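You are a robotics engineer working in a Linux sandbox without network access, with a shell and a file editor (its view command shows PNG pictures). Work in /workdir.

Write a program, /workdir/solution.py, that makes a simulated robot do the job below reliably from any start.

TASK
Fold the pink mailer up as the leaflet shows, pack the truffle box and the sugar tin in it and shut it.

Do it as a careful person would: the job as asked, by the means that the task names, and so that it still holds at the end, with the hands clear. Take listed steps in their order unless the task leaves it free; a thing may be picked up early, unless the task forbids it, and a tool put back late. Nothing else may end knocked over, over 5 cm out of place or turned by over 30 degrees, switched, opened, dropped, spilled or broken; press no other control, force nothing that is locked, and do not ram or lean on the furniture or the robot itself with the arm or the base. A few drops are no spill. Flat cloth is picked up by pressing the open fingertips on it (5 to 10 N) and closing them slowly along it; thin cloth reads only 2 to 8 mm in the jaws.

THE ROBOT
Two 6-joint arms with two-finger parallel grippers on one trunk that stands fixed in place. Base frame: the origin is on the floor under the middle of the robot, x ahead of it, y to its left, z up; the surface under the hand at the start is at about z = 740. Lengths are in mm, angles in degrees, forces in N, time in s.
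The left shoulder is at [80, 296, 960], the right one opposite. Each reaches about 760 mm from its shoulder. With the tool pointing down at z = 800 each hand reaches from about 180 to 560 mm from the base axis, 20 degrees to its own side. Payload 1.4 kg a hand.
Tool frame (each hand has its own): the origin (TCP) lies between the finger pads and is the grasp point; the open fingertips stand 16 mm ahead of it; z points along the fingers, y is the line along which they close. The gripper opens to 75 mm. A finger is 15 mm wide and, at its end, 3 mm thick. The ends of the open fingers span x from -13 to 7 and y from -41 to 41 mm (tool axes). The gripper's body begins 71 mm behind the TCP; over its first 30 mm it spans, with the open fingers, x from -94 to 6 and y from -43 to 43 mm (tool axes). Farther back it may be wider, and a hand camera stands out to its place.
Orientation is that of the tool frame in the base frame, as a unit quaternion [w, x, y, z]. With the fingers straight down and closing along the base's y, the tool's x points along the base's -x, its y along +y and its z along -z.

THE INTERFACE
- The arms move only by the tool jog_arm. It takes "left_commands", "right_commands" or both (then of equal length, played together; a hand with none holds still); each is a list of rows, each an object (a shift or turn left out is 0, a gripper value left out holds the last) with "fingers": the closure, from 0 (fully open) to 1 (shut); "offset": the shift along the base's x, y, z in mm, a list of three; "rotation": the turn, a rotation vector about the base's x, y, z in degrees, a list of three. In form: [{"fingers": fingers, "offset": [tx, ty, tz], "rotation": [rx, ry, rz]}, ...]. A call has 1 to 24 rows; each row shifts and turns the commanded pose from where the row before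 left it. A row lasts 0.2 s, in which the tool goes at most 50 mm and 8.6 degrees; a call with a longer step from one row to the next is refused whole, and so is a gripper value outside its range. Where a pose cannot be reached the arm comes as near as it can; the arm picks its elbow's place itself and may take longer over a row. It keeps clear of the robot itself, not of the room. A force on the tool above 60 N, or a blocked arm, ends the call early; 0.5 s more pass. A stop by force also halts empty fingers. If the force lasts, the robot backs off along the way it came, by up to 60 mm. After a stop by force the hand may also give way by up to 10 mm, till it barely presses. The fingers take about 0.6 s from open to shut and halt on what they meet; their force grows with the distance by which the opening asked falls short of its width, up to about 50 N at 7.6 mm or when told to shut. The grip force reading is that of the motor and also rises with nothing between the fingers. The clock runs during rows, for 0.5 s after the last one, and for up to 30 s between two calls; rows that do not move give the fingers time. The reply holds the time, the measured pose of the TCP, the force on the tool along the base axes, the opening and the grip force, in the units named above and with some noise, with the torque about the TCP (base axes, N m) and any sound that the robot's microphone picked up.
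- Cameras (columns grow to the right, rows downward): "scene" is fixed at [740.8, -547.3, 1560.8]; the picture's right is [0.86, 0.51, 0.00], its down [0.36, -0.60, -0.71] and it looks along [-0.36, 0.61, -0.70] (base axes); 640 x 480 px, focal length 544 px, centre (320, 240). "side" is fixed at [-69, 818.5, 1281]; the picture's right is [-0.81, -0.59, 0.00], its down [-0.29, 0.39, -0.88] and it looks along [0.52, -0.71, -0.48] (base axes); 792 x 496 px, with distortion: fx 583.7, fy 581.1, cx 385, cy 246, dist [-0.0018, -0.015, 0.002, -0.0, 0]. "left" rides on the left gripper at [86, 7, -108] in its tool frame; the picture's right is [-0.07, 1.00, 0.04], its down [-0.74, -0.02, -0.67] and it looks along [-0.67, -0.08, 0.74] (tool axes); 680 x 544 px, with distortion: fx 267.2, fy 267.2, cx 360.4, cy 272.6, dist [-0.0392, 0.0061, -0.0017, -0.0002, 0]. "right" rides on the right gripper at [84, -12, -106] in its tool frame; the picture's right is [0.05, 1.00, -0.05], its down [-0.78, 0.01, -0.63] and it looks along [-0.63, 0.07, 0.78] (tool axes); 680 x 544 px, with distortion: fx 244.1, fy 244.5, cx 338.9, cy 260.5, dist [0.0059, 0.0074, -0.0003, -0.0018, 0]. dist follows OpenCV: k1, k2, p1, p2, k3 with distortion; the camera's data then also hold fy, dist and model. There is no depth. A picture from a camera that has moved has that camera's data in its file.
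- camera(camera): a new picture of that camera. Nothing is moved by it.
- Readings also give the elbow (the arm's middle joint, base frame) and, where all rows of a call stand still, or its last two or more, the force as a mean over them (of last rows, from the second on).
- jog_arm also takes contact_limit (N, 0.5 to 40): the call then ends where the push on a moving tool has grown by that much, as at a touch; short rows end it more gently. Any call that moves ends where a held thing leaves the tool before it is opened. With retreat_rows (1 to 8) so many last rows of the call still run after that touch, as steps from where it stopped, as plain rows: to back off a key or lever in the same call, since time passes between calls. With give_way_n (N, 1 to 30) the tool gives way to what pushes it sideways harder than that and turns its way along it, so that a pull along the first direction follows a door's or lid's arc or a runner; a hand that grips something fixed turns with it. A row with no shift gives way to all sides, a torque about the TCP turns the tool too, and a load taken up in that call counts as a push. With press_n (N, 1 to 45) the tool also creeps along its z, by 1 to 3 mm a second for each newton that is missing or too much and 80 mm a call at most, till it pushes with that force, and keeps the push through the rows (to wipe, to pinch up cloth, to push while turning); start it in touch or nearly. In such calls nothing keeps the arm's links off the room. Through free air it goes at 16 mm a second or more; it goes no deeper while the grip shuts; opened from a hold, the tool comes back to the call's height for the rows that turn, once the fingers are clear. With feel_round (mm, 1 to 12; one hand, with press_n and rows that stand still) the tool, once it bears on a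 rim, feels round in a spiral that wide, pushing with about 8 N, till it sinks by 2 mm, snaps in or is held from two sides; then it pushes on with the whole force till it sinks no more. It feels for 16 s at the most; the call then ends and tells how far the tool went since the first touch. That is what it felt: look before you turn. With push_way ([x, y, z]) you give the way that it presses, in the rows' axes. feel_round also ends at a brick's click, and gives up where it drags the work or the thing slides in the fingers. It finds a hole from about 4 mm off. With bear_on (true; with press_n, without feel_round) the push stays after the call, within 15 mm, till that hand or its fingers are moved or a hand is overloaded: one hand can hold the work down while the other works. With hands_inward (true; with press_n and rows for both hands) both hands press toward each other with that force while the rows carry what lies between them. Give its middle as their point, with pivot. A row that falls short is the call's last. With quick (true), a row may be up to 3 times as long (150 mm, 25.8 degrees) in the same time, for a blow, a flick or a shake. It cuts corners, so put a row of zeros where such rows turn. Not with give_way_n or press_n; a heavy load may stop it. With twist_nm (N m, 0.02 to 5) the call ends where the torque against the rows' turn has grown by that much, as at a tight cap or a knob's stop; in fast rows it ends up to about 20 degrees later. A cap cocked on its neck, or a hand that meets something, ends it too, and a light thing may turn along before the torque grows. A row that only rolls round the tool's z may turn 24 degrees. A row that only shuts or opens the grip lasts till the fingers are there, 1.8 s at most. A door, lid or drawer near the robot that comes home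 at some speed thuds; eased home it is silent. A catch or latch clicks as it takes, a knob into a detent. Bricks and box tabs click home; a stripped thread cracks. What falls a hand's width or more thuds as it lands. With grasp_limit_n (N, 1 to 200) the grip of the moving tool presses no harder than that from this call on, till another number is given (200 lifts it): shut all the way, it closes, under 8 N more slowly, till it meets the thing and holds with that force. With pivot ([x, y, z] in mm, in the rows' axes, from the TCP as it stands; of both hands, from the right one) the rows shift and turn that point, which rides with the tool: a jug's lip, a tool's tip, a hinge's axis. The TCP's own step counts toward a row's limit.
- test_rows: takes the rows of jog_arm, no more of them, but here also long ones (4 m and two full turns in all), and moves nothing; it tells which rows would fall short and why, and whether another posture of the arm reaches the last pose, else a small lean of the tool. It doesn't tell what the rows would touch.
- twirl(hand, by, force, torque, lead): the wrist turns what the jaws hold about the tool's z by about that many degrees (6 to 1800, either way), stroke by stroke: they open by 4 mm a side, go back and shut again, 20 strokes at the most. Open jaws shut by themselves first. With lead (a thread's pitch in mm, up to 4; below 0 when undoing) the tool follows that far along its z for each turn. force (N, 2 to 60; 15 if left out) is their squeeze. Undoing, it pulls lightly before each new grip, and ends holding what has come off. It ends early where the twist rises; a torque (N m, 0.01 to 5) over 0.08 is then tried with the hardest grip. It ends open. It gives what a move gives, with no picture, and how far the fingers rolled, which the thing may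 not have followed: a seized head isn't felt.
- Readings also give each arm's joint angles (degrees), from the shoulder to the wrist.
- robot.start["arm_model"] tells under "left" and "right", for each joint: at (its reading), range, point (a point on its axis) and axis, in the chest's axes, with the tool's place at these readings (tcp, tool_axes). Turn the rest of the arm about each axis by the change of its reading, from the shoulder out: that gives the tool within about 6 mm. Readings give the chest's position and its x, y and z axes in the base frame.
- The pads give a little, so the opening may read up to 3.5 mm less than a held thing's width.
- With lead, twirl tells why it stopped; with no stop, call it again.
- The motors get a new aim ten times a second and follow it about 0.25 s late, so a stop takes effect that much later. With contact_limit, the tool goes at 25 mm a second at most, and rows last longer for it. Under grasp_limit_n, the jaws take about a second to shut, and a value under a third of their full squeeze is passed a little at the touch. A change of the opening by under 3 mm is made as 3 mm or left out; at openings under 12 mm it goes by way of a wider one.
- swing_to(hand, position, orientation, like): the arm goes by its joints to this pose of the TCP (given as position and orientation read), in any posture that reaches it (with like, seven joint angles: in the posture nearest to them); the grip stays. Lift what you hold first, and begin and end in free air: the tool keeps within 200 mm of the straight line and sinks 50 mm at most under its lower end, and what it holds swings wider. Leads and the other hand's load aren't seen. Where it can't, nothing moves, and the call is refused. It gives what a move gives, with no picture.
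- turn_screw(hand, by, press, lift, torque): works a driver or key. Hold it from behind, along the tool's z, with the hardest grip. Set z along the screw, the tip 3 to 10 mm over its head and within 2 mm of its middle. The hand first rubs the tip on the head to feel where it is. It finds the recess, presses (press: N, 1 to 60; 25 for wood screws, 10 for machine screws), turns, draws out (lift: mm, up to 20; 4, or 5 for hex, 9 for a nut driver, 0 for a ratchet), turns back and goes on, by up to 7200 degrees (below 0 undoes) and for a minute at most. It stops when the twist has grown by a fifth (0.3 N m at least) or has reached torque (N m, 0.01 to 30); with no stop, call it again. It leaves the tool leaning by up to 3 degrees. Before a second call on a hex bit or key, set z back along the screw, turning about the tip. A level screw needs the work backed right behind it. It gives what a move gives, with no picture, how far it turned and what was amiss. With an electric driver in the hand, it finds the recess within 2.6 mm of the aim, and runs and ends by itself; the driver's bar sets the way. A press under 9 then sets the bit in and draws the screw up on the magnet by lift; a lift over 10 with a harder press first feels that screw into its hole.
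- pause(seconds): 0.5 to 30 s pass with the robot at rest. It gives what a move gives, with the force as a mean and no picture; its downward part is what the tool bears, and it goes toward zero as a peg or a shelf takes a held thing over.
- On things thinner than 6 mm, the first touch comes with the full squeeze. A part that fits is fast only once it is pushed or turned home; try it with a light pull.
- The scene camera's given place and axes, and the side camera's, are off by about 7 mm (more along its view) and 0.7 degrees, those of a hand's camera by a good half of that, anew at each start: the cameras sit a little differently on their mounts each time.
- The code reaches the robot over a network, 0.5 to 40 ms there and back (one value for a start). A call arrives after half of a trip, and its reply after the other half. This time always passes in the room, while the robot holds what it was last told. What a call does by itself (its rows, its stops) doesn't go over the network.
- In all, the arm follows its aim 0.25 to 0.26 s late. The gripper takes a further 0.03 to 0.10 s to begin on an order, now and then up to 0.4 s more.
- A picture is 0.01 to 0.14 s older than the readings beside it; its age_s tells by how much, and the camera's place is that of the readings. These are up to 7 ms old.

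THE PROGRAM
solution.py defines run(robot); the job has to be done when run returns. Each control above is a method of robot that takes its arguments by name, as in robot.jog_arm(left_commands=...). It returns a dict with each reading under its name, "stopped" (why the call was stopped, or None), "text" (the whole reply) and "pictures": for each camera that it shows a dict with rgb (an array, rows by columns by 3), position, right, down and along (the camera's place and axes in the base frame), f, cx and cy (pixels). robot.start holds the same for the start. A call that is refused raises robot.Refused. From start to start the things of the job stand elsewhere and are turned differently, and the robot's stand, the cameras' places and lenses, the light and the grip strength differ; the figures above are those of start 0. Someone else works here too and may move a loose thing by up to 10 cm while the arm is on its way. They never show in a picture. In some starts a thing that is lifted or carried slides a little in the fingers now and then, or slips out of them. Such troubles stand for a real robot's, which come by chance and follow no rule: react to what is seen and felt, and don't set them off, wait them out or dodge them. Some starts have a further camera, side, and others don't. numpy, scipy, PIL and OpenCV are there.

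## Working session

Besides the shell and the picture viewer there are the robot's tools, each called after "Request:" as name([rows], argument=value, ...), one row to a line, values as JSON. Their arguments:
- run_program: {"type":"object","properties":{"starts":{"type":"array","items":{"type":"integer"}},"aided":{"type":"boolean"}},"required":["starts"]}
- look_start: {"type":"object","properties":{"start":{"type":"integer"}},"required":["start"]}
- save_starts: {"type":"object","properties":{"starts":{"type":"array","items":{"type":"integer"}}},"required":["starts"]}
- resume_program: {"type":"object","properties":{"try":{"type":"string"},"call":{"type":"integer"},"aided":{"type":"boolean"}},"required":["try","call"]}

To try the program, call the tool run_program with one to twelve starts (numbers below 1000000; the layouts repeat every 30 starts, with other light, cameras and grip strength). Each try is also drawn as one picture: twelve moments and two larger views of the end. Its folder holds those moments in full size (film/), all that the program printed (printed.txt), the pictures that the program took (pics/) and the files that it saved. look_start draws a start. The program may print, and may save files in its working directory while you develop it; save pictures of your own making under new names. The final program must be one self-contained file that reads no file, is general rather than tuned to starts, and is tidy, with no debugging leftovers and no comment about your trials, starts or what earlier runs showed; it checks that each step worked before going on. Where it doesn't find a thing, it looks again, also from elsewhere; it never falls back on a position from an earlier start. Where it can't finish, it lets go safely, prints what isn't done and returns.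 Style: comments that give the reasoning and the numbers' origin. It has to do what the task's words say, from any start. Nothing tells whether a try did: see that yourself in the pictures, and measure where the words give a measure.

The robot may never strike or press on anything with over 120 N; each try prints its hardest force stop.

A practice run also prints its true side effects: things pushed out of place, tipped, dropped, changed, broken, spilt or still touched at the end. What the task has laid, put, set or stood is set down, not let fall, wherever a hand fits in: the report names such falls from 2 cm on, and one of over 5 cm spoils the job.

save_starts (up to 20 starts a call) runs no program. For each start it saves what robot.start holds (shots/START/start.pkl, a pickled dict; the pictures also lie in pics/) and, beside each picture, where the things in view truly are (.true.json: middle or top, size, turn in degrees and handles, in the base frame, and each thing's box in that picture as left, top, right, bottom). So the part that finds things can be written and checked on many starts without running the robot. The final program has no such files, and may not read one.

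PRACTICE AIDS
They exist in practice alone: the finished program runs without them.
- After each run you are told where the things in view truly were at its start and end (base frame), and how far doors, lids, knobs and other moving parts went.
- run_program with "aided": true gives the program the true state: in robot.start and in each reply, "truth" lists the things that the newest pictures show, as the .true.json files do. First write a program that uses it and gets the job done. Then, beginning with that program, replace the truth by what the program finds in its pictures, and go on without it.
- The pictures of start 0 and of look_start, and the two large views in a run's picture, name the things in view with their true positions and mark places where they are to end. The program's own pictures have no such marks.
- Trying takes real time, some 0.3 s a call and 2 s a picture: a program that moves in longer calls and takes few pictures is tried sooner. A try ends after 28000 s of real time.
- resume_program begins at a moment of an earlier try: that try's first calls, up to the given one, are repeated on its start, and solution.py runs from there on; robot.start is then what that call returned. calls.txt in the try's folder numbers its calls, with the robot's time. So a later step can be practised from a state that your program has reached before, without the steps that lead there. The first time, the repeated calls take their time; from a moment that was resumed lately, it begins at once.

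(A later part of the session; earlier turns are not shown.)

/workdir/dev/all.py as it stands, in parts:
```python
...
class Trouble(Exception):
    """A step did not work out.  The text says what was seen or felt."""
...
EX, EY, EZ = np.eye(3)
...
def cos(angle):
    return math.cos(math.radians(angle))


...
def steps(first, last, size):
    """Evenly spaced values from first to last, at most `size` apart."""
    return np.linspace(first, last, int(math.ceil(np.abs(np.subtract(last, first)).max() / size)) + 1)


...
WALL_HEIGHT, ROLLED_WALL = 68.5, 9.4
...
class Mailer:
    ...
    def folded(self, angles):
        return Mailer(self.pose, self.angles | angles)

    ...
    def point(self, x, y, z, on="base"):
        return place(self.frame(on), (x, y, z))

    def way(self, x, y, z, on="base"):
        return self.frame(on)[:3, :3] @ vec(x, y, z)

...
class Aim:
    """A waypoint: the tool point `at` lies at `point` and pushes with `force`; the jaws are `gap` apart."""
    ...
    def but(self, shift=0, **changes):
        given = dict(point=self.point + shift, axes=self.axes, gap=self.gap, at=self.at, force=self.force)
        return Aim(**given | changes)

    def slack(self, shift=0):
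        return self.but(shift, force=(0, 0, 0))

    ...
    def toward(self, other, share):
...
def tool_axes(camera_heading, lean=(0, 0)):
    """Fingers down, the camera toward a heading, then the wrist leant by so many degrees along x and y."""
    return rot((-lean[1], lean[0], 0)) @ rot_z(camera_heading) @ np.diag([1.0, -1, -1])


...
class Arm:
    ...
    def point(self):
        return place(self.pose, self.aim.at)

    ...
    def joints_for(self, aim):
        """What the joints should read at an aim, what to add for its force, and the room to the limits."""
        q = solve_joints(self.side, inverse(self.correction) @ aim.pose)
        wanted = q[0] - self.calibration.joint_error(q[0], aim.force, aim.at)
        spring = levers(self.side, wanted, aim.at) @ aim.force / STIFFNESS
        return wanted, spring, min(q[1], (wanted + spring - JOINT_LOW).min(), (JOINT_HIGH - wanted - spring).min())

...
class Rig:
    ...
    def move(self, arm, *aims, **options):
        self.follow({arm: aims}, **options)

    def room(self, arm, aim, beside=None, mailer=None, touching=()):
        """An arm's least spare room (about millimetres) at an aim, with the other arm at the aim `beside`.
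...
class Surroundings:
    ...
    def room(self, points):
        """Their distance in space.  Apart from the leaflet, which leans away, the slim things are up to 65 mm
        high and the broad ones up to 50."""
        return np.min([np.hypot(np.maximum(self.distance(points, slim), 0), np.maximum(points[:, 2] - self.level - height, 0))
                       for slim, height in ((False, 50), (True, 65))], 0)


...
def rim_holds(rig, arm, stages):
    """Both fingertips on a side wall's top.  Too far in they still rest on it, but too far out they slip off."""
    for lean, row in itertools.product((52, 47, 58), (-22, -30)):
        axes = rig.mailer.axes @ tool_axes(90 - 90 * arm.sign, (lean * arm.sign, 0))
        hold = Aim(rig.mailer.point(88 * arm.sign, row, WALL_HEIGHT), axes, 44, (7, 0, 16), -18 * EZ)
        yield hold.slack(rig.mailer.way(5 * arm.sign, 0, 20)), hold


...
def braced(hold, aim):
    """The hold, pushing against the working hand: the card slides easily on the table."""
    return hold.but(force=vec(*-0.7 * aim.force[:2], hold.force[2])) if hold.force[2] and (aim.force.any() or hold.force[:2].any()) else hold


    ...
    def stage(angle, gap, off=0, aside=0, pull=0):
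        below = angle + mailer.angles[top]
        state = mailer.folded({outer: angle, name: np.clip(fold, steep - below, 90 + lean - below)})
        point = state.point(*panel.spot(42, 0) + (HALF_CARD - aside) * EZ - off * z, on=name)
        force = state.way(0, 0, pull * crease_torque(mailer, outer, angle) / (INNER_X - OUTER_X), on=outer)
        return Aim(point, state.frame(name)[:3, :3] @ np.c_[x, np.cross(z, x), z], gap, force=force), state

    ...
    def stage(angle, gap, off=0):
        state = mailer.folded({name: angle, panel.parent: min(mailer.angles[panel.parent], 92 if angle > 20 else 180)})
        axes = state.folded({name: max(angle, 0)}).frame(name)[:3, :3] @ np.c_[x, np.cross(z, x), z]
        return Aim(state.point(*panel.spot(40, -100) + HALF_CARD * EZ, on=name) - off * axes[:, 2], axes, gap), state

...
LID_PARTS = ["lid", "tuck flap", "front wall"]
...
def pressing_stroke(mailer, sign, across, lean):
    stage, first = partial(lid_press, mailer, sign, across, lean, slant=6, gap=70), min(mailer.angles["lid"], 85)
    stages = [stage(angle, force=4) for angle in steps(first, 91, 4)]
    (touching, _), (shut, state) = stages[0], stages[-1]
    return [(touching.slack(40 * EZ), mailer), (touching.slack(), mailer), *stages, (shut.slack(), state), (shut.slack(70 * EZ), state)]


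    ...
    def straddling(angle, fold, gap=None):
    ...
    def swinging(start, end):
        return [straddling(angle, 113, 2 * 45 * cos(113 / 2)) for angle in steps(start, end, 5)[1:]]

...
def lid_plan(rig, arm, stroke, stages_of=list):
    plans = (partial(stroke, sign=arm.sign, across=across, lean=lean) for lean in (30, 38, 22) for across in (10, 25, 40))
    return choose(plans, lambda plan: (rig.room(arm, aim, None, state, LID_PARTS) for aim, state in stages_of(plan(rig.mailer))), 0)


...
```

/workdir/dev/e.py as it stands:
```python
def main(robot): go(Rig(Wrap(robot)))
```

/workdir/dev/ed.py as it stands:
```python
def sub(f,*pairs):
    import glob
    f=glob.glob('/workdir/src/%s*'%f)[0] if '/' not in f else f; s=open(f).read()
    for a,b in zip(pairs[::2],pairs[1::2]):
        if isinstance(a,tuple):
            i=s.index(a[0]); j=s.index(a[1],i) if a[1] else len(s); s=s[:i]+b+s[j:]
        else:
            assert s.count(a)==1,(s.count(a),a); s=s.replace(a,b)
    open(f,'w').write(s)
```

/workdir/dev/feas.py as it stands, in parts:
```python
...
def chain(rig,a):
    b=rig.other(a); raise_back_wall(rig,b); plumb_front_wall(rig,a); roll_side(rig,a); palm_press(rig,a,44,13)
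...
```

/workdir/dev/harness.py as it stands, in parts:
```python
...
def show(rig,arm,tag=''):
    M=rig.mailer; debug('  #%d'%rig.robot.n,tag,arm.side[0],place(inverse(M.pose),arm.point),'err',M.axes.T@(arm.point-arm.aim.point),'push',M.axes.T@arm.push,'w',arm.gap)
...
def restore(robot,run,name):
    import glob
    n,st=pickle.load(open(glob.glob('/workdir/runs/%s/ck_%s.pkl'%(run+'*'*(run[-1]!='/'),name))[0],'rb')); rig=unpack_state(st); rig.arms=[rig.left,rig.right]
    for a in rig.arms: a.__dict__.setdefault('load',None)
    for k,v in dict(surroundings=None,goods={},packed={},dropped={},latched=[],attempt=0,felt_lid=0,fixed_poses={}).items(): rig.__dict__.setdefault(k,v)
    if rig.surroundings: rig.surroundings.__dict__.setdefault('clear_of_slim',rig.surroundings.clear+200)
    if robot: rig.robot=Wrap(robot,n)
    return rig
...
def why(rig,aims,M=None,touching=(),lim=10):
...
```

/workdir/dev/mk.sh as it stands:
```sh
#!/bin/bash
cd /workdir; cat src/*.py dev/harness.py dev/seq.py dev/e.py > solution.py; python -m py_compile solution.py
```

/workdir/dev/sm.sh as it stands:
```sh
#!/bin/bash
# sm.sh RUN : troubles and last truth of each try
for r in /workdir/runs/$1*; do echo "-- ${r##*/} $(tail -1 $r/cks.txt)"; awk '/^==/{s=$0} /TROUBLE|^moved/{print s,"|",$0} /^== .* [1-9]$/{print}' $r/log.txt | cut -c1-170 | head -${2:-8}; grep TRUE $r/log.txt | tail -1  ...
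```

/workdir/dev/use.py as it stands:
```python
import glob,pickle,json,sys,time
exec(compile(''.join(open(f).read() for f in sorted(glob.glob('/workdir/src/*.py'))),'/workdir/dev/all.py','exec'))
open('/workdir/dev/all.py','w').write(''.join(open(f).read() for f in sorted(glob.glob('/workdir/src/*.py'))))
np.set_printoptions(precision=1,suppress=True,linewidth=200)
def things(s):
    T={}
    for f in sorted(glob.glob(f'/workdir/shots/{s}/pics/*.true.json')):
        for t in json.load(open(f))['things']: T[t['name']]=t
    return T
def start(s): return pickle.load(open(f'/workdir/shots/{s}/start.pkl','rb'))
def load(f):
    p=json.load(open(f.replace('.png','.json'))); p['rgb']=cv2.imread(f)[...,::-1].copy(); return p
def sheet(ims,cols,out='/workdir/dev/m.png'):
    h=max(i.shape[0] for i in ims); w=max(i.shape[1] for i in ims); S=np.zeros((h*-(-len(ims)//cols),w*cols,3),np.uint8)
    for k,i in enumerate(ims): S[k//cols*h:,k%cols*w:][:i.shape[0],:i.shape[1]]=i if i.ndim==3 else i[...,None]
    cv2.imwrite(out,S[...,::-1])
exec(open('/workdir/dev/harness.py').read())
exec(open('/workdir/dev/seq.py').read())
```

View /workdir/dev/m.png

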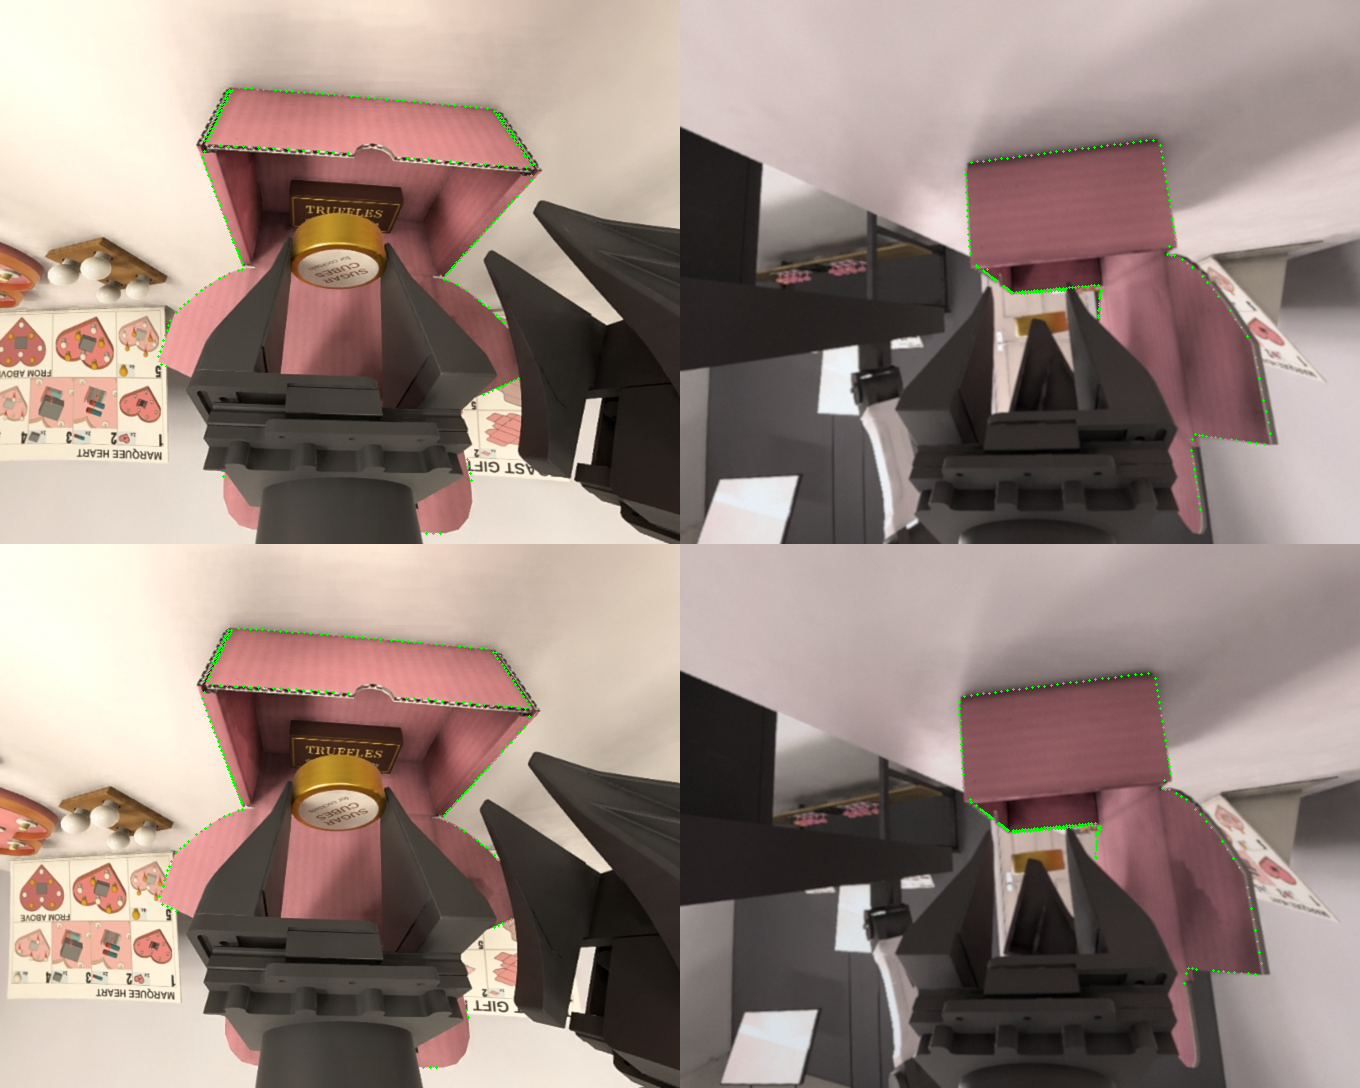

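```bash
cd /workdir/dev; cat > p.py <<'E'
from ed import sub
sub('h_',('def rim_holds','def coarse_first'),'''def rim_holds(rig, arm, stages, rows=(-22, -30), gap=44):
    """Both fingertips on a side wall's top.  Too far in they still rest on it, but too far out they slip off."""
    for lean, row in itertools.product((55, 49, 60), rows):
        axes = rig.mailer.axes @ tool_axes(90 - 90 * arm.sign, (lean * arm.sign, 0))
        hold = Aim(rig.mailer.point(89 * arm.sign, row, WALL_HEIGHT + 1.5), axes, gap, (7, 0, 16), -18 * EZ)
        yield hold.slack(24 * EZ), hold


''',
'''        holder.way_out = [hold.slack(), hold.slack().but(gap=above.gap), above]
        landing = hold.but(force=-2 * EZ)
        rig.move(holder, *holder.way_out[::-1], landing, landing, hold, speed=15)
        show(rig, holder, "hold")
        if holder.point[2] < hold.point[2] - 15:
            raise Trouble(f"the {holder.side} hand has slipped off")
''','''        take_hold(rig, holder, above, hold)
''',
'def set_up(','''def take_hold(rig, holder, above, hold):
    """The hand stops just short of its hold, so that what it is off to the side can be made up for."""
    near = above.toward(hold.slack().but(gap=above.gap), 0.7)
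    rig.move(holder, above, near, speed=12)
    show(rig, holder, "near")
    hold = hold.but(np.clip(near.point - holder.point, -5, 5) * (1, 1, 0))
    holder.way_out = [hold.slack(), hold.slack().but(gap=above.gap), above]
    landing = hold.but(force=-2 * EZ)
    rig.move(holder, *holder.way_out[1::-1], landing, landing, hold, speed=15)
    show(rig, holder, "hold")
    if holder.point[2] < hold.point[2] - 15:
        raise Trouble(f"the {holder.side} hand has slipped off")


def set_up(''')
sub('k_','stage(3, 64, 30), stage(3, 64, 30, 48)]','stage(0, 64, 30), stage(0, 64, 30, 44)]',
'for turn in (84, 78, 72) for slant in (45, 52, 38) for across in (10, 0, 20))','for turn in (80, 74) for slant in (38, 33, 43) for across in (10, 20))',
('    def swinging(start, end):','def lid_plan'),'''    def swinging(angles):
        return [straddling(angle, 113, 2 * 45 * cos(113 / 2)) for angle in angles]

    press, upright = partial(lid_press, mailer, sign, across, lean), min(first, 48)
    held = np.clip(first / 0.58, 36, 62)
    return ([(straddling(first, loose)[0].slack(25 * EZ), mailer), straddling(first, loose),
             *(straddling(upright, fold) for fold in (*np.linspace(loose, 113, 5)[1:], 113, 113)),
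             *swinging(steps(upright, held, 5)[1:])],
            swinging(steps(held, 67, 5)[1:]),
            [press(68, 26, 47, 4), press(70, 10, 47, 4), *pressing_stroke(mailer.folded({"lid": 72}), sign, across, lean)[2:]])


''',
'stages_of(plan(rig.mailer))), 0)','stages_of(plan(rig.mailer))), 3)',
'''"""From 16 degrees on the push goes straight down.  Then the other hand lets go, or it would be in a wing's way."""''',
'''"""The other hand holds the tray at a front corner, where the wing comes last, until the push goes straight down."""''',
'LID_PARTS, tray_holds)','LID_PARTS, partial(rim_holds, rows=(-38,), gap=22))')
sub('e_','if all(arm.joints_for(aim)[2] > 0 for aim in route[1:]):','if all(arm.joints_for(aim)[2] > -1 for aim in route[1:]):',
'room if joint_room > 0 else joint_room - 50)','room if joint_room > -1 else joint_room - 50)')
E
python p.py; cat > t.py <<'E'
from use import *
for run,ck in (('112_start8/','ftf3'),('112_start2/','ftf1'),('112_start11/','ftf1'),('112_start0/','ftf')):
  rig=restore(None,run,ck); arm=rig.right; M0=rig.mailer
  for l,tf in ((0,64),(-12,64),(16,75),(55,55)):
    rig.mailer=M0.folded({'lid':l,'tuck flap':tf})
    try: plan=lid_plan(rig,arm,closing_strokes,itertools.chain.from_iterable)
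    except Trouble: print(run,l,'noplan'); continue
    st=plan(rig.mailer)[0]; out=[]
    for above,hold in rim_holds(rig,rig.left,st,(-38,),22):
        r=min((rig.room(arm,a,braced(hold,a),s,LID_PARTS),i) for i,(a,s) in enumerate(st)); h=min((rig.room(rig.left,braced(hold,a).but(8*EZ),None,s),i) for i,(a,s) in enumerate(st)); ab=min(rig.room(rig.left,above,a,s) for a,s in (st[0],st[-1]))
        out.append((round(r[0]),round(h[0]),round(ab)))
    print(run,l,plan.keywords,out,why(rig,{arm:st[r[1]][0],rig.left:braced(hold,st[r[1]][0]).but(8*EZ)},st[r[1]][1],LID_PARTS,8),r[1],len(st))
E
python t.py
```

```text
112_start8/ 0 {'sign': 1, 'across': 25, 'lean': 30} [(6, 13, 11), (6, 3, 7), (6, 14, 12)] 6 r own [ 26  47  36  85  28 -58] 0 16
112_start8/ -12 {'sign': 1, 'across': 40, 'lean': 38} [(2, 13, 11), (2, 3, 7), (2, 14, 12)] 2 r own [ 20  52  27  87  37 -63] 0 18
112_start8/ 16 {'sign': 1, 'across': 10, 'lean': 30} [(26, 13, 11), (26, -3, 7), (26, 14, 12)]  11 12
112_start8/ 55 {'sign': 1, 'across': 10, 'lean': 30} [(26, 6, 3), (26, 4, 1), (26, 7, 4)] 7 l llw f(-1,14) 10 11
112_start2/ 0 {'sign': 1, 'across': 10, 'lean': 30} [(14, 10, 9), (14, 3, 7), (14, 11, 10)]  0 16
112_start2/ -12 {'sign': 1, 'across': 10, 'lean': 38} [(8, 10, 9), (8, 3, 7), (8, 11, 10)]  0 18
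112_start2/ 16 {'sign': 1, 'across': 10, 'lean': 30} [(26, 10, 9), (26, -3, 7), (26, 11, 10)]  11 12
112_start2/ 55 {'sign': 1, 'across': 10, 'lean': 30} [(26, 5, 2), (26, 3, 1), (26, 6, 4)] 6 l llw f(-1,14) 10 11
112_start11/ 0 {'sign': 1, 'across': 10, 'lean': 30} [(13, 12, 10), (13, 3, 7), (13, 13, 11)]  0 16
112_start11/ -12 {'sign': 1, 'across': 10, 'lean': 38} [(6, 12, 10), (6, 3, 7), (6, 13, 11)] 6 r own [ 30  49  31  74  32 -55] 0 18
112_start11/ 16 {'sign': 1, 'across': 10, 'lean': 30} [(26, 12, 10), (26, -3, 7), (26, 13, 11)]  11 12
112_start11/ 55 {'sign': 1, 'across': 10, 'lean': 30} [(26, 5, 3), (26, 4, 1), (26, 7, 4)]  8 11
112_start0/ 0 {'sign': 1, 'across': 10, 'lean': 30} [(15, 1, 1), (15, -1, -1), (15, 2, 2)]  0 16
112_start0/ -12 {'sign': 1, 'across': 10, 'lean': 38} [(9, 1, 1), (9, -1, -1), (9, 2, 2)]  0 18
112_start0/ 16 {'sign': 1, 'across': 10, 'lean': 30} [(26, 1, 1), (26, -3, -1), (26, 2, 2)] 2 l llw f(-1,14) 11 12
112_start0/ 55 {'sign': 1, 'across': 10, 'lean': 30} [(26, 1, 1), (26, -1, -1), (26, 2, 2)] 2 l llw f(-1,14) 8 11
```

```bash
cd /workdir/dev; ./mk.sh
```

```text
(no output)
```

Request:
run_program(starts=[8,12,14,15], aided=true)

```text
start 8: the program ran to its end; ended at 944 s after 510 calls; force stops 0; side effects: none; picture: runs/113_start8/film.png
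truly, at the start (base frame, mm): pink mailer middle [457.0, 134.0, 751.0], turned -134.0 degrees; truffle box middle [577.0, 418.0, 761.0], turned 91.0 degrees; pink mailer inside top [460.0, 131.0, 753.0], turned -134.0 degrees; sugar tin middle [398.0, -199.0, 760.0], turned 113.0 degrees; pink mailer right inner wall middle [317.0, -9.0, 751.0], turned to 0.0 degrees (shut 90.0, open 0.0); pink mailer right wall top middle [342.0, 17.0, 751.0], turned to 0.0 degrees (shut 90.0, open 0.0); pink mailer right outer wall middle [368.0, 43.0, 751.0], turned to -0.0 degrees (shut 90.0, open 0.0); pink mailer right front ear middle [311.0, 115.0, 751.0], turned to -0.0 degrees (shut 90.0, open 0.0); pink mailer right back ear middle [441.0, -13.0, 751.0], turned to 0.0 degrees (shut 90.0, open 0.0); copper post middle [355.0, 534.0, 781.0], turned 32.0 degrees; copper post middle [319.0, 635.0, 781.0], turned -12.0 degrees; pink mailer front wall middle [391.0, 198.0, 751.0], turned to 0.0 degrees (shut 90.0, open 0.0); pink mailer right lid wing middle [513.0, -71.0, 751.0], turned to 0.0 degrees (shut 90.0, open 0.0); copper post middle [383.0, 684.0, 781.0], turned 12.0 degrees; pink mailer back wall middle [523.0, 69.0, 751.0], turned to -0.0 degrees (shut 90.0, open 0.0); copper post middle [346.0, 745.0, 781.0], turned -11.0 degrees
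truly, at the end (base frame, mm): pink mailer middle [399.0, -51.0, 789.0], turned -89.0 degrees; truffle box middle [577.0, 418.0, 761.0], turned 91.0 degrees; sugar tin middle [401.0, -467.0, 760.0], turned 113.0 degrees; battery middle [308.0, -368.0, 765.0], turned -119.0 degrees; battery middle [343.0, -387.0, 765.0], turned -119.0 degrees; battery rest middle [325.0, -378.0, 757.0], turned -119.0 degrees; white globe middle [447.0, -357.0, 775.0], turned 28.0 degrees; pink mailer right wall top middle [429.0, -200.0, 821.0], turned to 36.5 degrees (shut 90.0, open 0.0); pink mailer right inner wall middle [445.0, -177.0, 841.0], turned to 65.3 degrees (shut 90.0, open 0.0); white globe middle [475.0, -409.0, 775.0], turned 28.0 degrees; pink mailer right front ear middle [396.0, -144.0, 835.0], turned to 85.0 degrees (shut 90.0, open 0.0); pink mailer right outer wall middle [414.0, -172.0, 804.0], turned to 34.7 degrees (shut 90.0, open 0.0); white globe middle [499.0, -329.0, 775.0], turned 28.0 degrees; globe holder middle [487.0, -369.0, 756.0], turned -62.0 degrees; pink mailer left inner wall middle [449.0, 103.0, 854.0], turned to 8.3 degrees (shut 90.0, open 0.0); copper post middle [355.0, 534.0, 781.0], turned 32.0 degrees
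truly, parts that move: pink mailer right inner wall turns from 90 (shut) to 0 (open) degrees: 0 at the start, 0 to 117.9 on the way, 65.3 at the end; pink mailer right wall top turns from 90 (shut) to 0 (open) degrees: 0 at the start, 0 to 70.1 on the way, 36.5 at the end; pink mailer right outer wall turns from 90 (shut) to 0 (open) degrees: -0 at the start, -0 to 90.3 on the way, 34.7 at the end; pink mailer right front ear turns from 90 (shut) to 0 (open) degrees: -0 at the start, -77.8 to 148.6 on the way, 85 at the end; pink mailer right back ear turns from 90 (shut) to 0 (open) degrees: 0 at the start, 0 to 157.1 on the way, 82.3 at the end; pink mailer front wall turns from 90 (shut) to 0 (open) degrees: 0 at the start, 0 to 161.1 on the way, 88.8 at the end; pink mailer right lid wing turns from 90 (shut) to 0 (open) degrees: 0 at the start, 0 to 0.8 on the way, 0.8 at the end; pink mailer back wall turns from 90 (shut) to 0 (open) degrees: -0 at the start, -0 to 92.3 on the way, 39.5 at the end
not done: fold the front wall fw=82 lfe=-1 rfe=-1
Could not close the right side: the tabs of the right wall did not click.
Could not close the right side: the right wall has not rolled in.
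Trying again: the mailer is not as it was expected.
Trying again: the mailer is not as it was expected.
Giving up: the mailer is not as it was expected. Not done: close the right side, close the left side, pack the truffle box, pack the sugar tin, fold the right lid wing, fold the left lid wing, fold the tuck flap, tuck in the lid, press the lid shut.

start 12: the program ran to its end; ended at 1038 s after 599 calls; force stops 0; side effects: none; picture: runs/113_start12/film.png
truly, at the start (base frame, mm): pink mailer middle [448.0, 84.0, 736.0], turned -155.0 degrees; truffle box middle [331.0, 350.0, 745.0], turned -98.0 degrees; pink mailer inside top [450.0, 80.0, 737.0], turned -155.0 degrees; sugar tin middle [456.0, -245.0, 744.0], turned -103.0 degrees; pink mailer right back ear middle [380.0, -47.0, 736.0], turned to -0.0 degrees (shut 90.0, open 0.0); pink mailer right wall top middle [299.0, 16.0, 736.0], turned to -0.0 degrees (shut 90.0, open 0.0); pink mailer right inner wall middle [266.0, 0.0, 736.0], turned to -0.0 degrees (shut 90.0, open 0.0); pink mailer right outer wall middle [333.0, 31.0, 736.0], turned to -0.0 degrees (shut 90.0, open 0.0); pink mailer right lid wing middle [428.0, -128.0, 736.0], turned to 0.0 degrees (shut 90.0, open 0.0); pink mailer right front ear middle [304.0, 118.0, 736.0], turned to -0.0 degrees (shut 90.0, open 0.0); pink mailer back wall middle [487.0, 0.0, 736.0], turned to -0.0 degrees (shut 90.0, open 0.0); pink mailer front wall middle [409.0, 168.0, 736.0], turned to 0.0 degrees (shut 90.0, open 0.0); pink mailer lid middle [525.0, -83.0, 736.0], turned to -0.0 degrees (shut 90.0, open 0.0); pink mailer tuck flap middle [561.0, -162.0, 736.0], turned to -0.0 degrees (shut 90.0, open 0.0); pink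 mailer left front ear middle [516.0, 215.0, 736.0], turned to -0.0 degrees (shut 90.0, open 0.0); pink mailer left back ear middle [592.0, 50.0, 736.0], turned to 0.0 degrees (shut 90.0, open 0.0)
truly, at the end (base frame, mm): pink mailer middle [409.0, 8.0, 736.0], turned -90.0 degrees; truffle box middle [443.0, 13.0, 748.0], turned -90.0 degrees; sugar tin middle [391.0, -7.0, 747.0], turned -100.0 degrees; copper post middle [355.0, 447.0, 765.0], turned -23.0 degrees; copper post middle [321.0, 496.0, 765.0], turned 4.0 degrees; copper post middle [337.0, 543.0, 765.0], turned -21.0 degrees; battery middle [421.0, -505.0, 749.0], turned -63.0 degrees; battery middle [386.0, -522.0, 749.0], turned -63.0 degrees; battery rest middle [403.0, -513.0, 742.0], turned -63.0 degrees; pink mailer right wall top middle [409.0, -82.0, 803.0], turned to 92.4 degrees (shut 90.0, open 0.0); pink mailer left wall top middle [408.0, 98.0, 803.0], turned to 93.8 degrees (shut 90.0, open 0.0); pink mailer right outer wall middle [409.0, -85.0, 770.0], turned to 89.6 degrees (shut 90.0, open 0.0); copper post middle [326.0, 606.0, 765.0], turned -25.0 degrees; pink mailer left front ear middle [375.0, 98.0, 768.0], turned to 89.5 degrees (shut 90.0, open 0.0); pink mailer right inner wall middle [409.0, -78.0, 770.0], turned to 87.0 degrees (shut 90.0, open 0.0); pink mailer left outer wall middle [408.0, 102.0, 770.0], turned to 89.6 degrees (shut 90.0, open 0.0)
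truly, parts that move: pink mailer right back ear turns from 90 (shut) to 0 (open) degrees: -0 at the start, -0 to 157.6 on the way, 89.5 at the end; pink mailer right wall top turns from 90 (shut) to 0 (open) degrees: -0 at the start, -0 to 94.9 on the way, 92.4 at the end; pink mailer right inner wall turns from 90 (shut) to 0 (open) degrees: -0 at the start, -0 to 124.2 on the way, 87 at the end; pink mailer right outer wall turns from 90 (shut) to 0 (open) degrees: -0 at the start, -0 to 90.5 on the way, 89.6 at the end; pink mailer right lid wing turns from 90 (shut) to 0 (open) degrees: 0 at the start, 0 to 160.8 on the way, 94.9 at the end; pink mailer right front ear turns from 90 (shut) to 0 (open) degrees: -0 at the start, -77.3 to 149.7 on the way, 89.5 at the end; pink mailer back wall turns from 90 (shut) to 0 (open) degrees: -0 at the start, -0.9 to 91.1 on the way, 90.8 at the end; pink mailer front wall turns from 90 (shut) to 0 (open) degrees: 0 at the start, 0 to 160.9 on the way, 89.4 at the end
The mailer is folded, packed and shut.

start 14: the program ran to its end; ended at 1016 s after 568 calls; force stops 0; side effects: none; picture: runs/113_start14/film.png
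truly, at the start (base frame, mm): pink mailer middle [457.0, 47.0, 746.0], turned -65.0 degrees; truffle box middle [415.0, 395.0, 755.0], turned -93.0 degrees; pink mailer inside top [461.0, 49.0, 748.0], turned -65.0 degrees; sugar tin middle [663.0, -290.0, 754.0], turned -116.0 degrees; pink mailer left inner wall middle [374.0, 229.0, 746.0], turned to -0.0 degrees (shut 90.0, open 0.0); pink mailer left wall top middle [389.0, 196.0, 746.0], turned to -0.0 degrees (shut 90.0, open 0.0); pink mailer left outer wall middle [405.0, 163.0, 746.0], turned to -0.0 degrees (shut 90.0, open 0.0); pink mailer left front ear middle [326.0, 115.0, 746.0], turned to -0.0 degrees (shut 90.0, open 0.0); pink mailer left back ear middle [492.0, 191.0, 746.0], turned to 0.0 degrees (shut 90.0, open 0.0); pink mailer front wall middle [373.0, 9.0, 746.0], turned to 0.0 degrees (shut 90.0, open 0.0); copper post middle [328.0, 472.0, 776.0], turned 14.0 degrees; battery middle [457.0, -506.0, 759.0], turned -90.0 degrees; pink mailer back wall middle [542.0, 86.0, 746.0], turned to -0.0 degrees (shut 90.0, open 0.0); pink mailer left lid wing middle [580.0, 221.0, 746.0], turned to 0.0 degrees (shut 90.0, open 0.0); battery rest middle [476.0, -506.0, 752.0], turned -90.0 degrees; battery middle [496.0, -506.0, 759.0], turned -90.0 degrees
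truly, at the end (base frame, mm): pink mailer middle [421.0, -8.0, 746.0], turned -90.0 degrees; truffle box middle [454.0, -3.0, 758.0], turned -90.0 degrees; pink mailer inside top [425.0, -8.0, 748.0], turned -90.0 degrees; sugar tin middle [404.0, -26.0, 757.0], turned -117.0 degrees; copper post middle [328.0, 472.0, 776.0], turned 14.0 degrees; copper post middle [359.0, 549.0, 776.0], turned -2.0 degrees; battery middle [457.0, -506.0, 759.0], turned -90.0 degrees; pink mailer right wall top middle [421.0, -98.0, 813.0], turned to 93.5 degrees (shut 90.0, open 0.0); white globe middle [553.0, -398.0, 769.0], turned 23.0 degrees; pink mailer right front ear middle [388.0, -98.0, 779.0], turned to 89.5 degrees (shut 90.0, open 0.0); pink mailer left wall top middle [422.0, 83.0, 813.0], turned to 94.0 degrees (shut 90.0, open 0.0); battery rest middle [476.0, -506.0, 752.0], turned -90.0 degrees; pink mailer right outer wall middle [421.0, -101.0, 780.0], turned to 89.6 degrees (shut 90.0, open 0.0); battery middle [496.0, -506.0, 759.0], turned -90.0 degrees; pink mailer left front ear middle [389.0, 83.0, 779.0], turned to 89.5 degrees (shut 90.0, open 0.0); pink mailer right inner wall middle [421.0, -94.0, 780.0], turned to 85.9 degrees (shut 90.0, open 0.0)
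truly, parts that move: pink mailer left inner wall turns from 90 (shut) to 0 (open) degrees: -0 at the start, -0.1 to 110.9 on the way, 85.4 at the end; pink mailer left wall top turns from 90 (shut) to 0 (open) degrees: -0 at the start, -0.1 to 94.8 on the way, 94 at the end; pink mailer left outer wall turns from 90 (shut) to 0 (open) degrees: -0 at the start, -0 to 90.4 on the way, 89.6 at the end; pink mailer left front ear turns from 90 (shut) to 0 (open) degrees: -0 at the start, -78.6 to 150.1 on the way, 89.5 at the end; pink mailer left back ear turns from 90 (shut) to 0 (open) degrees: 0 at the start, 0 to 149.5 on the way, 89.5 at the end; pink mailer front wall turns from 90 (shut) to 0 (open) degrees: 0 at the start, 0 to 161.3 on the way, 89.4 at the end; pink mailer back wall turns from 90 (shut) to 0 (open) degrees: -0 at the start, -0.2 to 92.3 on the way, 90.8 at the end; pink mailer left lid wing turns from 90 (shut) to 0 (open) degrees: 0 at the start, 0 to 164 on the way, 97 at the end
not done: fold the front wall fw=81 lfe=-1 rfe=-1
The mailer is folded, packed and shut.

start 15: the program ran to its end; ended at 960 s after 503 calls; force stops 0; side effects: none; picture: runs/113_start15/film.png
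truly, at the start (base frame, mm): pink mailer middle [480.0, 181.0, 743.0], turned -86.0 degrees; truffle box middle [711.0, 404.0, 754.0], turned 108.0 degrees; pink mailer inside top [484.0, 181.0, 745.0], turned -86.0 degrees; sugar tin middle [470.0, -187.0, 752.0], turned 55.0 degrees; copper post middle [340.0, 665.0, 773.0], turned 10.0 degrees; copper post middle [406.0, 609.0, 773.0], turned 27.0 degrees; copper post middle [372.0, 705.0, 773.0], turned 27.0 degrees; pink mailer right front ear middle [397.0, 59.0, 743.0], turned to -0.0 degrees (shut 90.0, open 0.0); copper post middle [348.0, 807.0, 773.0], turned 39.0 degrees; pink mailer right inner wall middle [493.0, -19.0, 743.0], turned to 0.0 degrees (shut 90.0, open 0.0); pink mailer right wall top middle [491.0, 17.0, 743.0], turned to 0.0 degrees (shut 90.0, open 0.0); pink mailer right outer wall middle [488.0, 54.0, 743.0], turned to -0.0 degrees (shut 90.0, open 0.0); pink mailer front wall middle [388.0, 175.0, 743.0], turned to 0.0 degrees (shut 90.0, open 0.0); pink mailer left inner wall middle [466.0, 381.0, 743.0], turned to -0.0 degrees (shut 90.0, open 0.0); pink mailer left front ear middle [381.0, 291.0, 743.0], turned to -0.0 degrees (shut 90.0, open 0.0); pink mailer left wall top middle [469.0, 344.0, 743.0], turned to -0.0 degrees (shut 90.0, open 0.0)
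truly, at the end (base frame, mm): pink mailer middle [353.0, -120.0, 780.0], turned -56.0 degrees; truffle box middle [711.0, 404.0, 754.0], turned 108.0 degrees; pink mailer inside top [357.0, -118.0, 779.0], turned -56.0 degrees; sugar tin middle [504.0, -400.0, 752.0], turned 55.0 degrees; pink mailer right front ear middle [401.0, -203.0, 829.0], turned to 79.5 degrees (shut 90.0, open 0.0); pink mailer right inner wall middle [478.0, -235.0, 829.0], turned to 57.0 degrees (shut 90.0, open 0.0); pink mailer right wall top middle [457.0, -242.0, 802.0], turned to 2.9 degrees (shut 90.0, open 0.0); pink mailer right outer wall middle [430.0, -219.0, 791.0], turned to 23.2 degrees (shut 90.0, open 0.0); pink mailer front wall middle [331.0, -136.0, 844.0], turned to 85.8 degrees (shut 90.0, open 0.0); battery middle [501.0, -301.0, 757.0], turned -65.0 degrees; battery rest middle [519.0, -292.0, 750.0], turned -65.0 degrees; battery middle [538.0, -283.0, 757.0], turned -65.0 degrees; pink mailer right back ear middle [470.0, -152.0, 770.0], turned to 86.3 degrees (shut 90.0, open 0.0); pink mailer left inner wall middle [310.0, 36.0, 845.0], turned to 28.2 degrees (shut 90.0, open 0.0); pink mailer left front ear middle [297.0, -48.0, 829.0], turned to 87.0 degrees (shut 90.0, open 0.0); copper post middle [406.0, 609.0, 773.0], turned 27.0 degrees
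truly, parts that move: pink mailer right front ear turns from 90 (shut) to 0 (open) degrees: -0 at the start, -75.7 to 149.8 on the way, 79.5 at the end; pink mailer right inner wall turns from 90 (shut) to 0 (open) degrees: 0 at the start, -0.1 to 103.2 on the way, 57 at the end; pink mailer right wall top turns from 90 (shut) to 0 (open) degrees: 0 at the start, -0.1 to 15.8 on the way, 2.9 at the end; pink mailer right outer wall turns from 90 (shut) to 0 (open) degrees: -0 at the start, -0 to 87.4 on the way, 23.2 at the end; pink mailer front wall turns from 90 (shut) to 0 (open) degrees: 0 at the start, 0 to 160.4 on the way, 85.8 at the end; pink mailer left inner wall turns from 90 (shut) to 0 (open) degrees: -0 at the start, -0 to 56.2 on the way, 28.2 at the end; pink mailer left front ear turns from 90 (shut) to 0 (open) degrees: -0 at the start, -75.7 to 149.2 on the way, 87 at the end; pink mailer left wall top turns from 90 (shut) to 0 (open) degrees: -0 at the start, -0 to 20.2 on the way, 6.8 at the end
Could not close the right side: the mailer is not as it was expected.
Could not close the right side: the mailer is not as it was expected.
Could not close the right side: the right wall has not rolled in.
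Trying again: the mailer is not as it was expected.
Trying again: the mailer is not as it was expected.
Giving up: the mailer is not as it was expected. Not done: close the right side, close the left side, pack the truffle box, pack the sugar tin, fold the right lid wing, fold the left lid wing, fold the tuck flap, tuck in the lid, press the lid shut.
```

```bash
cd /workdir/dev; ./sm.sh 113
```

```text
-- 113_start12 til 595 1026
 #595 TRUE [409, 8, 736] -90 fw=89 l=92 tf=88 lfe=90 low=90 lwt=94 liw=86 llw=95 rfe=90 row=90 rwt=92 riw=87 rlw=95
-- 113_start14 til 564 1004
== fold the front wall 1
 #564 TRUE [421, -8, 746] -90 fw=89 l=92 tf=88 lfe=90 lbe=90 low=90 lwt=94 liw=85 llw=97 rfe=90 rwt=94 rlw=93
-- 113_start15 rrow 312 560
== close the right side 0 | TROUBLE the mailer is not as it was expected act close_side plumb_walls set_up look look
== close the right side 1
== close the right side 1 | TROUBLE the mailer is not as it was expected act close_side plumb_walls set_up look look
== close the right side 2
== close the right side 2 | TROUBLE the right wall has not rolled in go run do_job act close_side latch_side
== close the right side 2 | TROUBLE the mailer is not as it was expected persist recover relocate inspect look look
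== close the right side 2 | TROUBLE the mailer is not as it was expected persist recover relocate inspect look look
== close the right side 2 | TROUBLE the mailer is not as it was expected persist recover relocate inspect look look
 #460 TRUE [422, 0, 744] -94 bw=89 lfe=87 lbe=94 low=46 lwt=8 liw=30 rfe=85 rbe=86 row=22 rwt=3 riw=57
-- 113_start8 rrow 324 586
== fold the front wall 1
== close the right side 0 | TROUBLE the tabs of the right wall did not click go run do_job act close_side latch_side
== close the right side 1
== close the right side 1 | TROUBLE the right wall has not rolled in go run do_job act close_side latch_side
== close the right side 1 | TROUBLE the mailer is not as it was expected persist recover relocate inspect look look
== close the right side 1 | TROUBLE the mailer is not as it was expected persist recover relocate inspect look look
== close the right side 1 | TROUBLE the mailer is not as it was expected persist recover relocate inspect look look
 #467 TRUE [404, -6, 751] -90 bw=88 lfe=88 lbe=89 low=44 lwt=21 liw=8 llw=-1 rfe=85 rbe=83 row=21 rwt=43 riw=81 rlw=1
```

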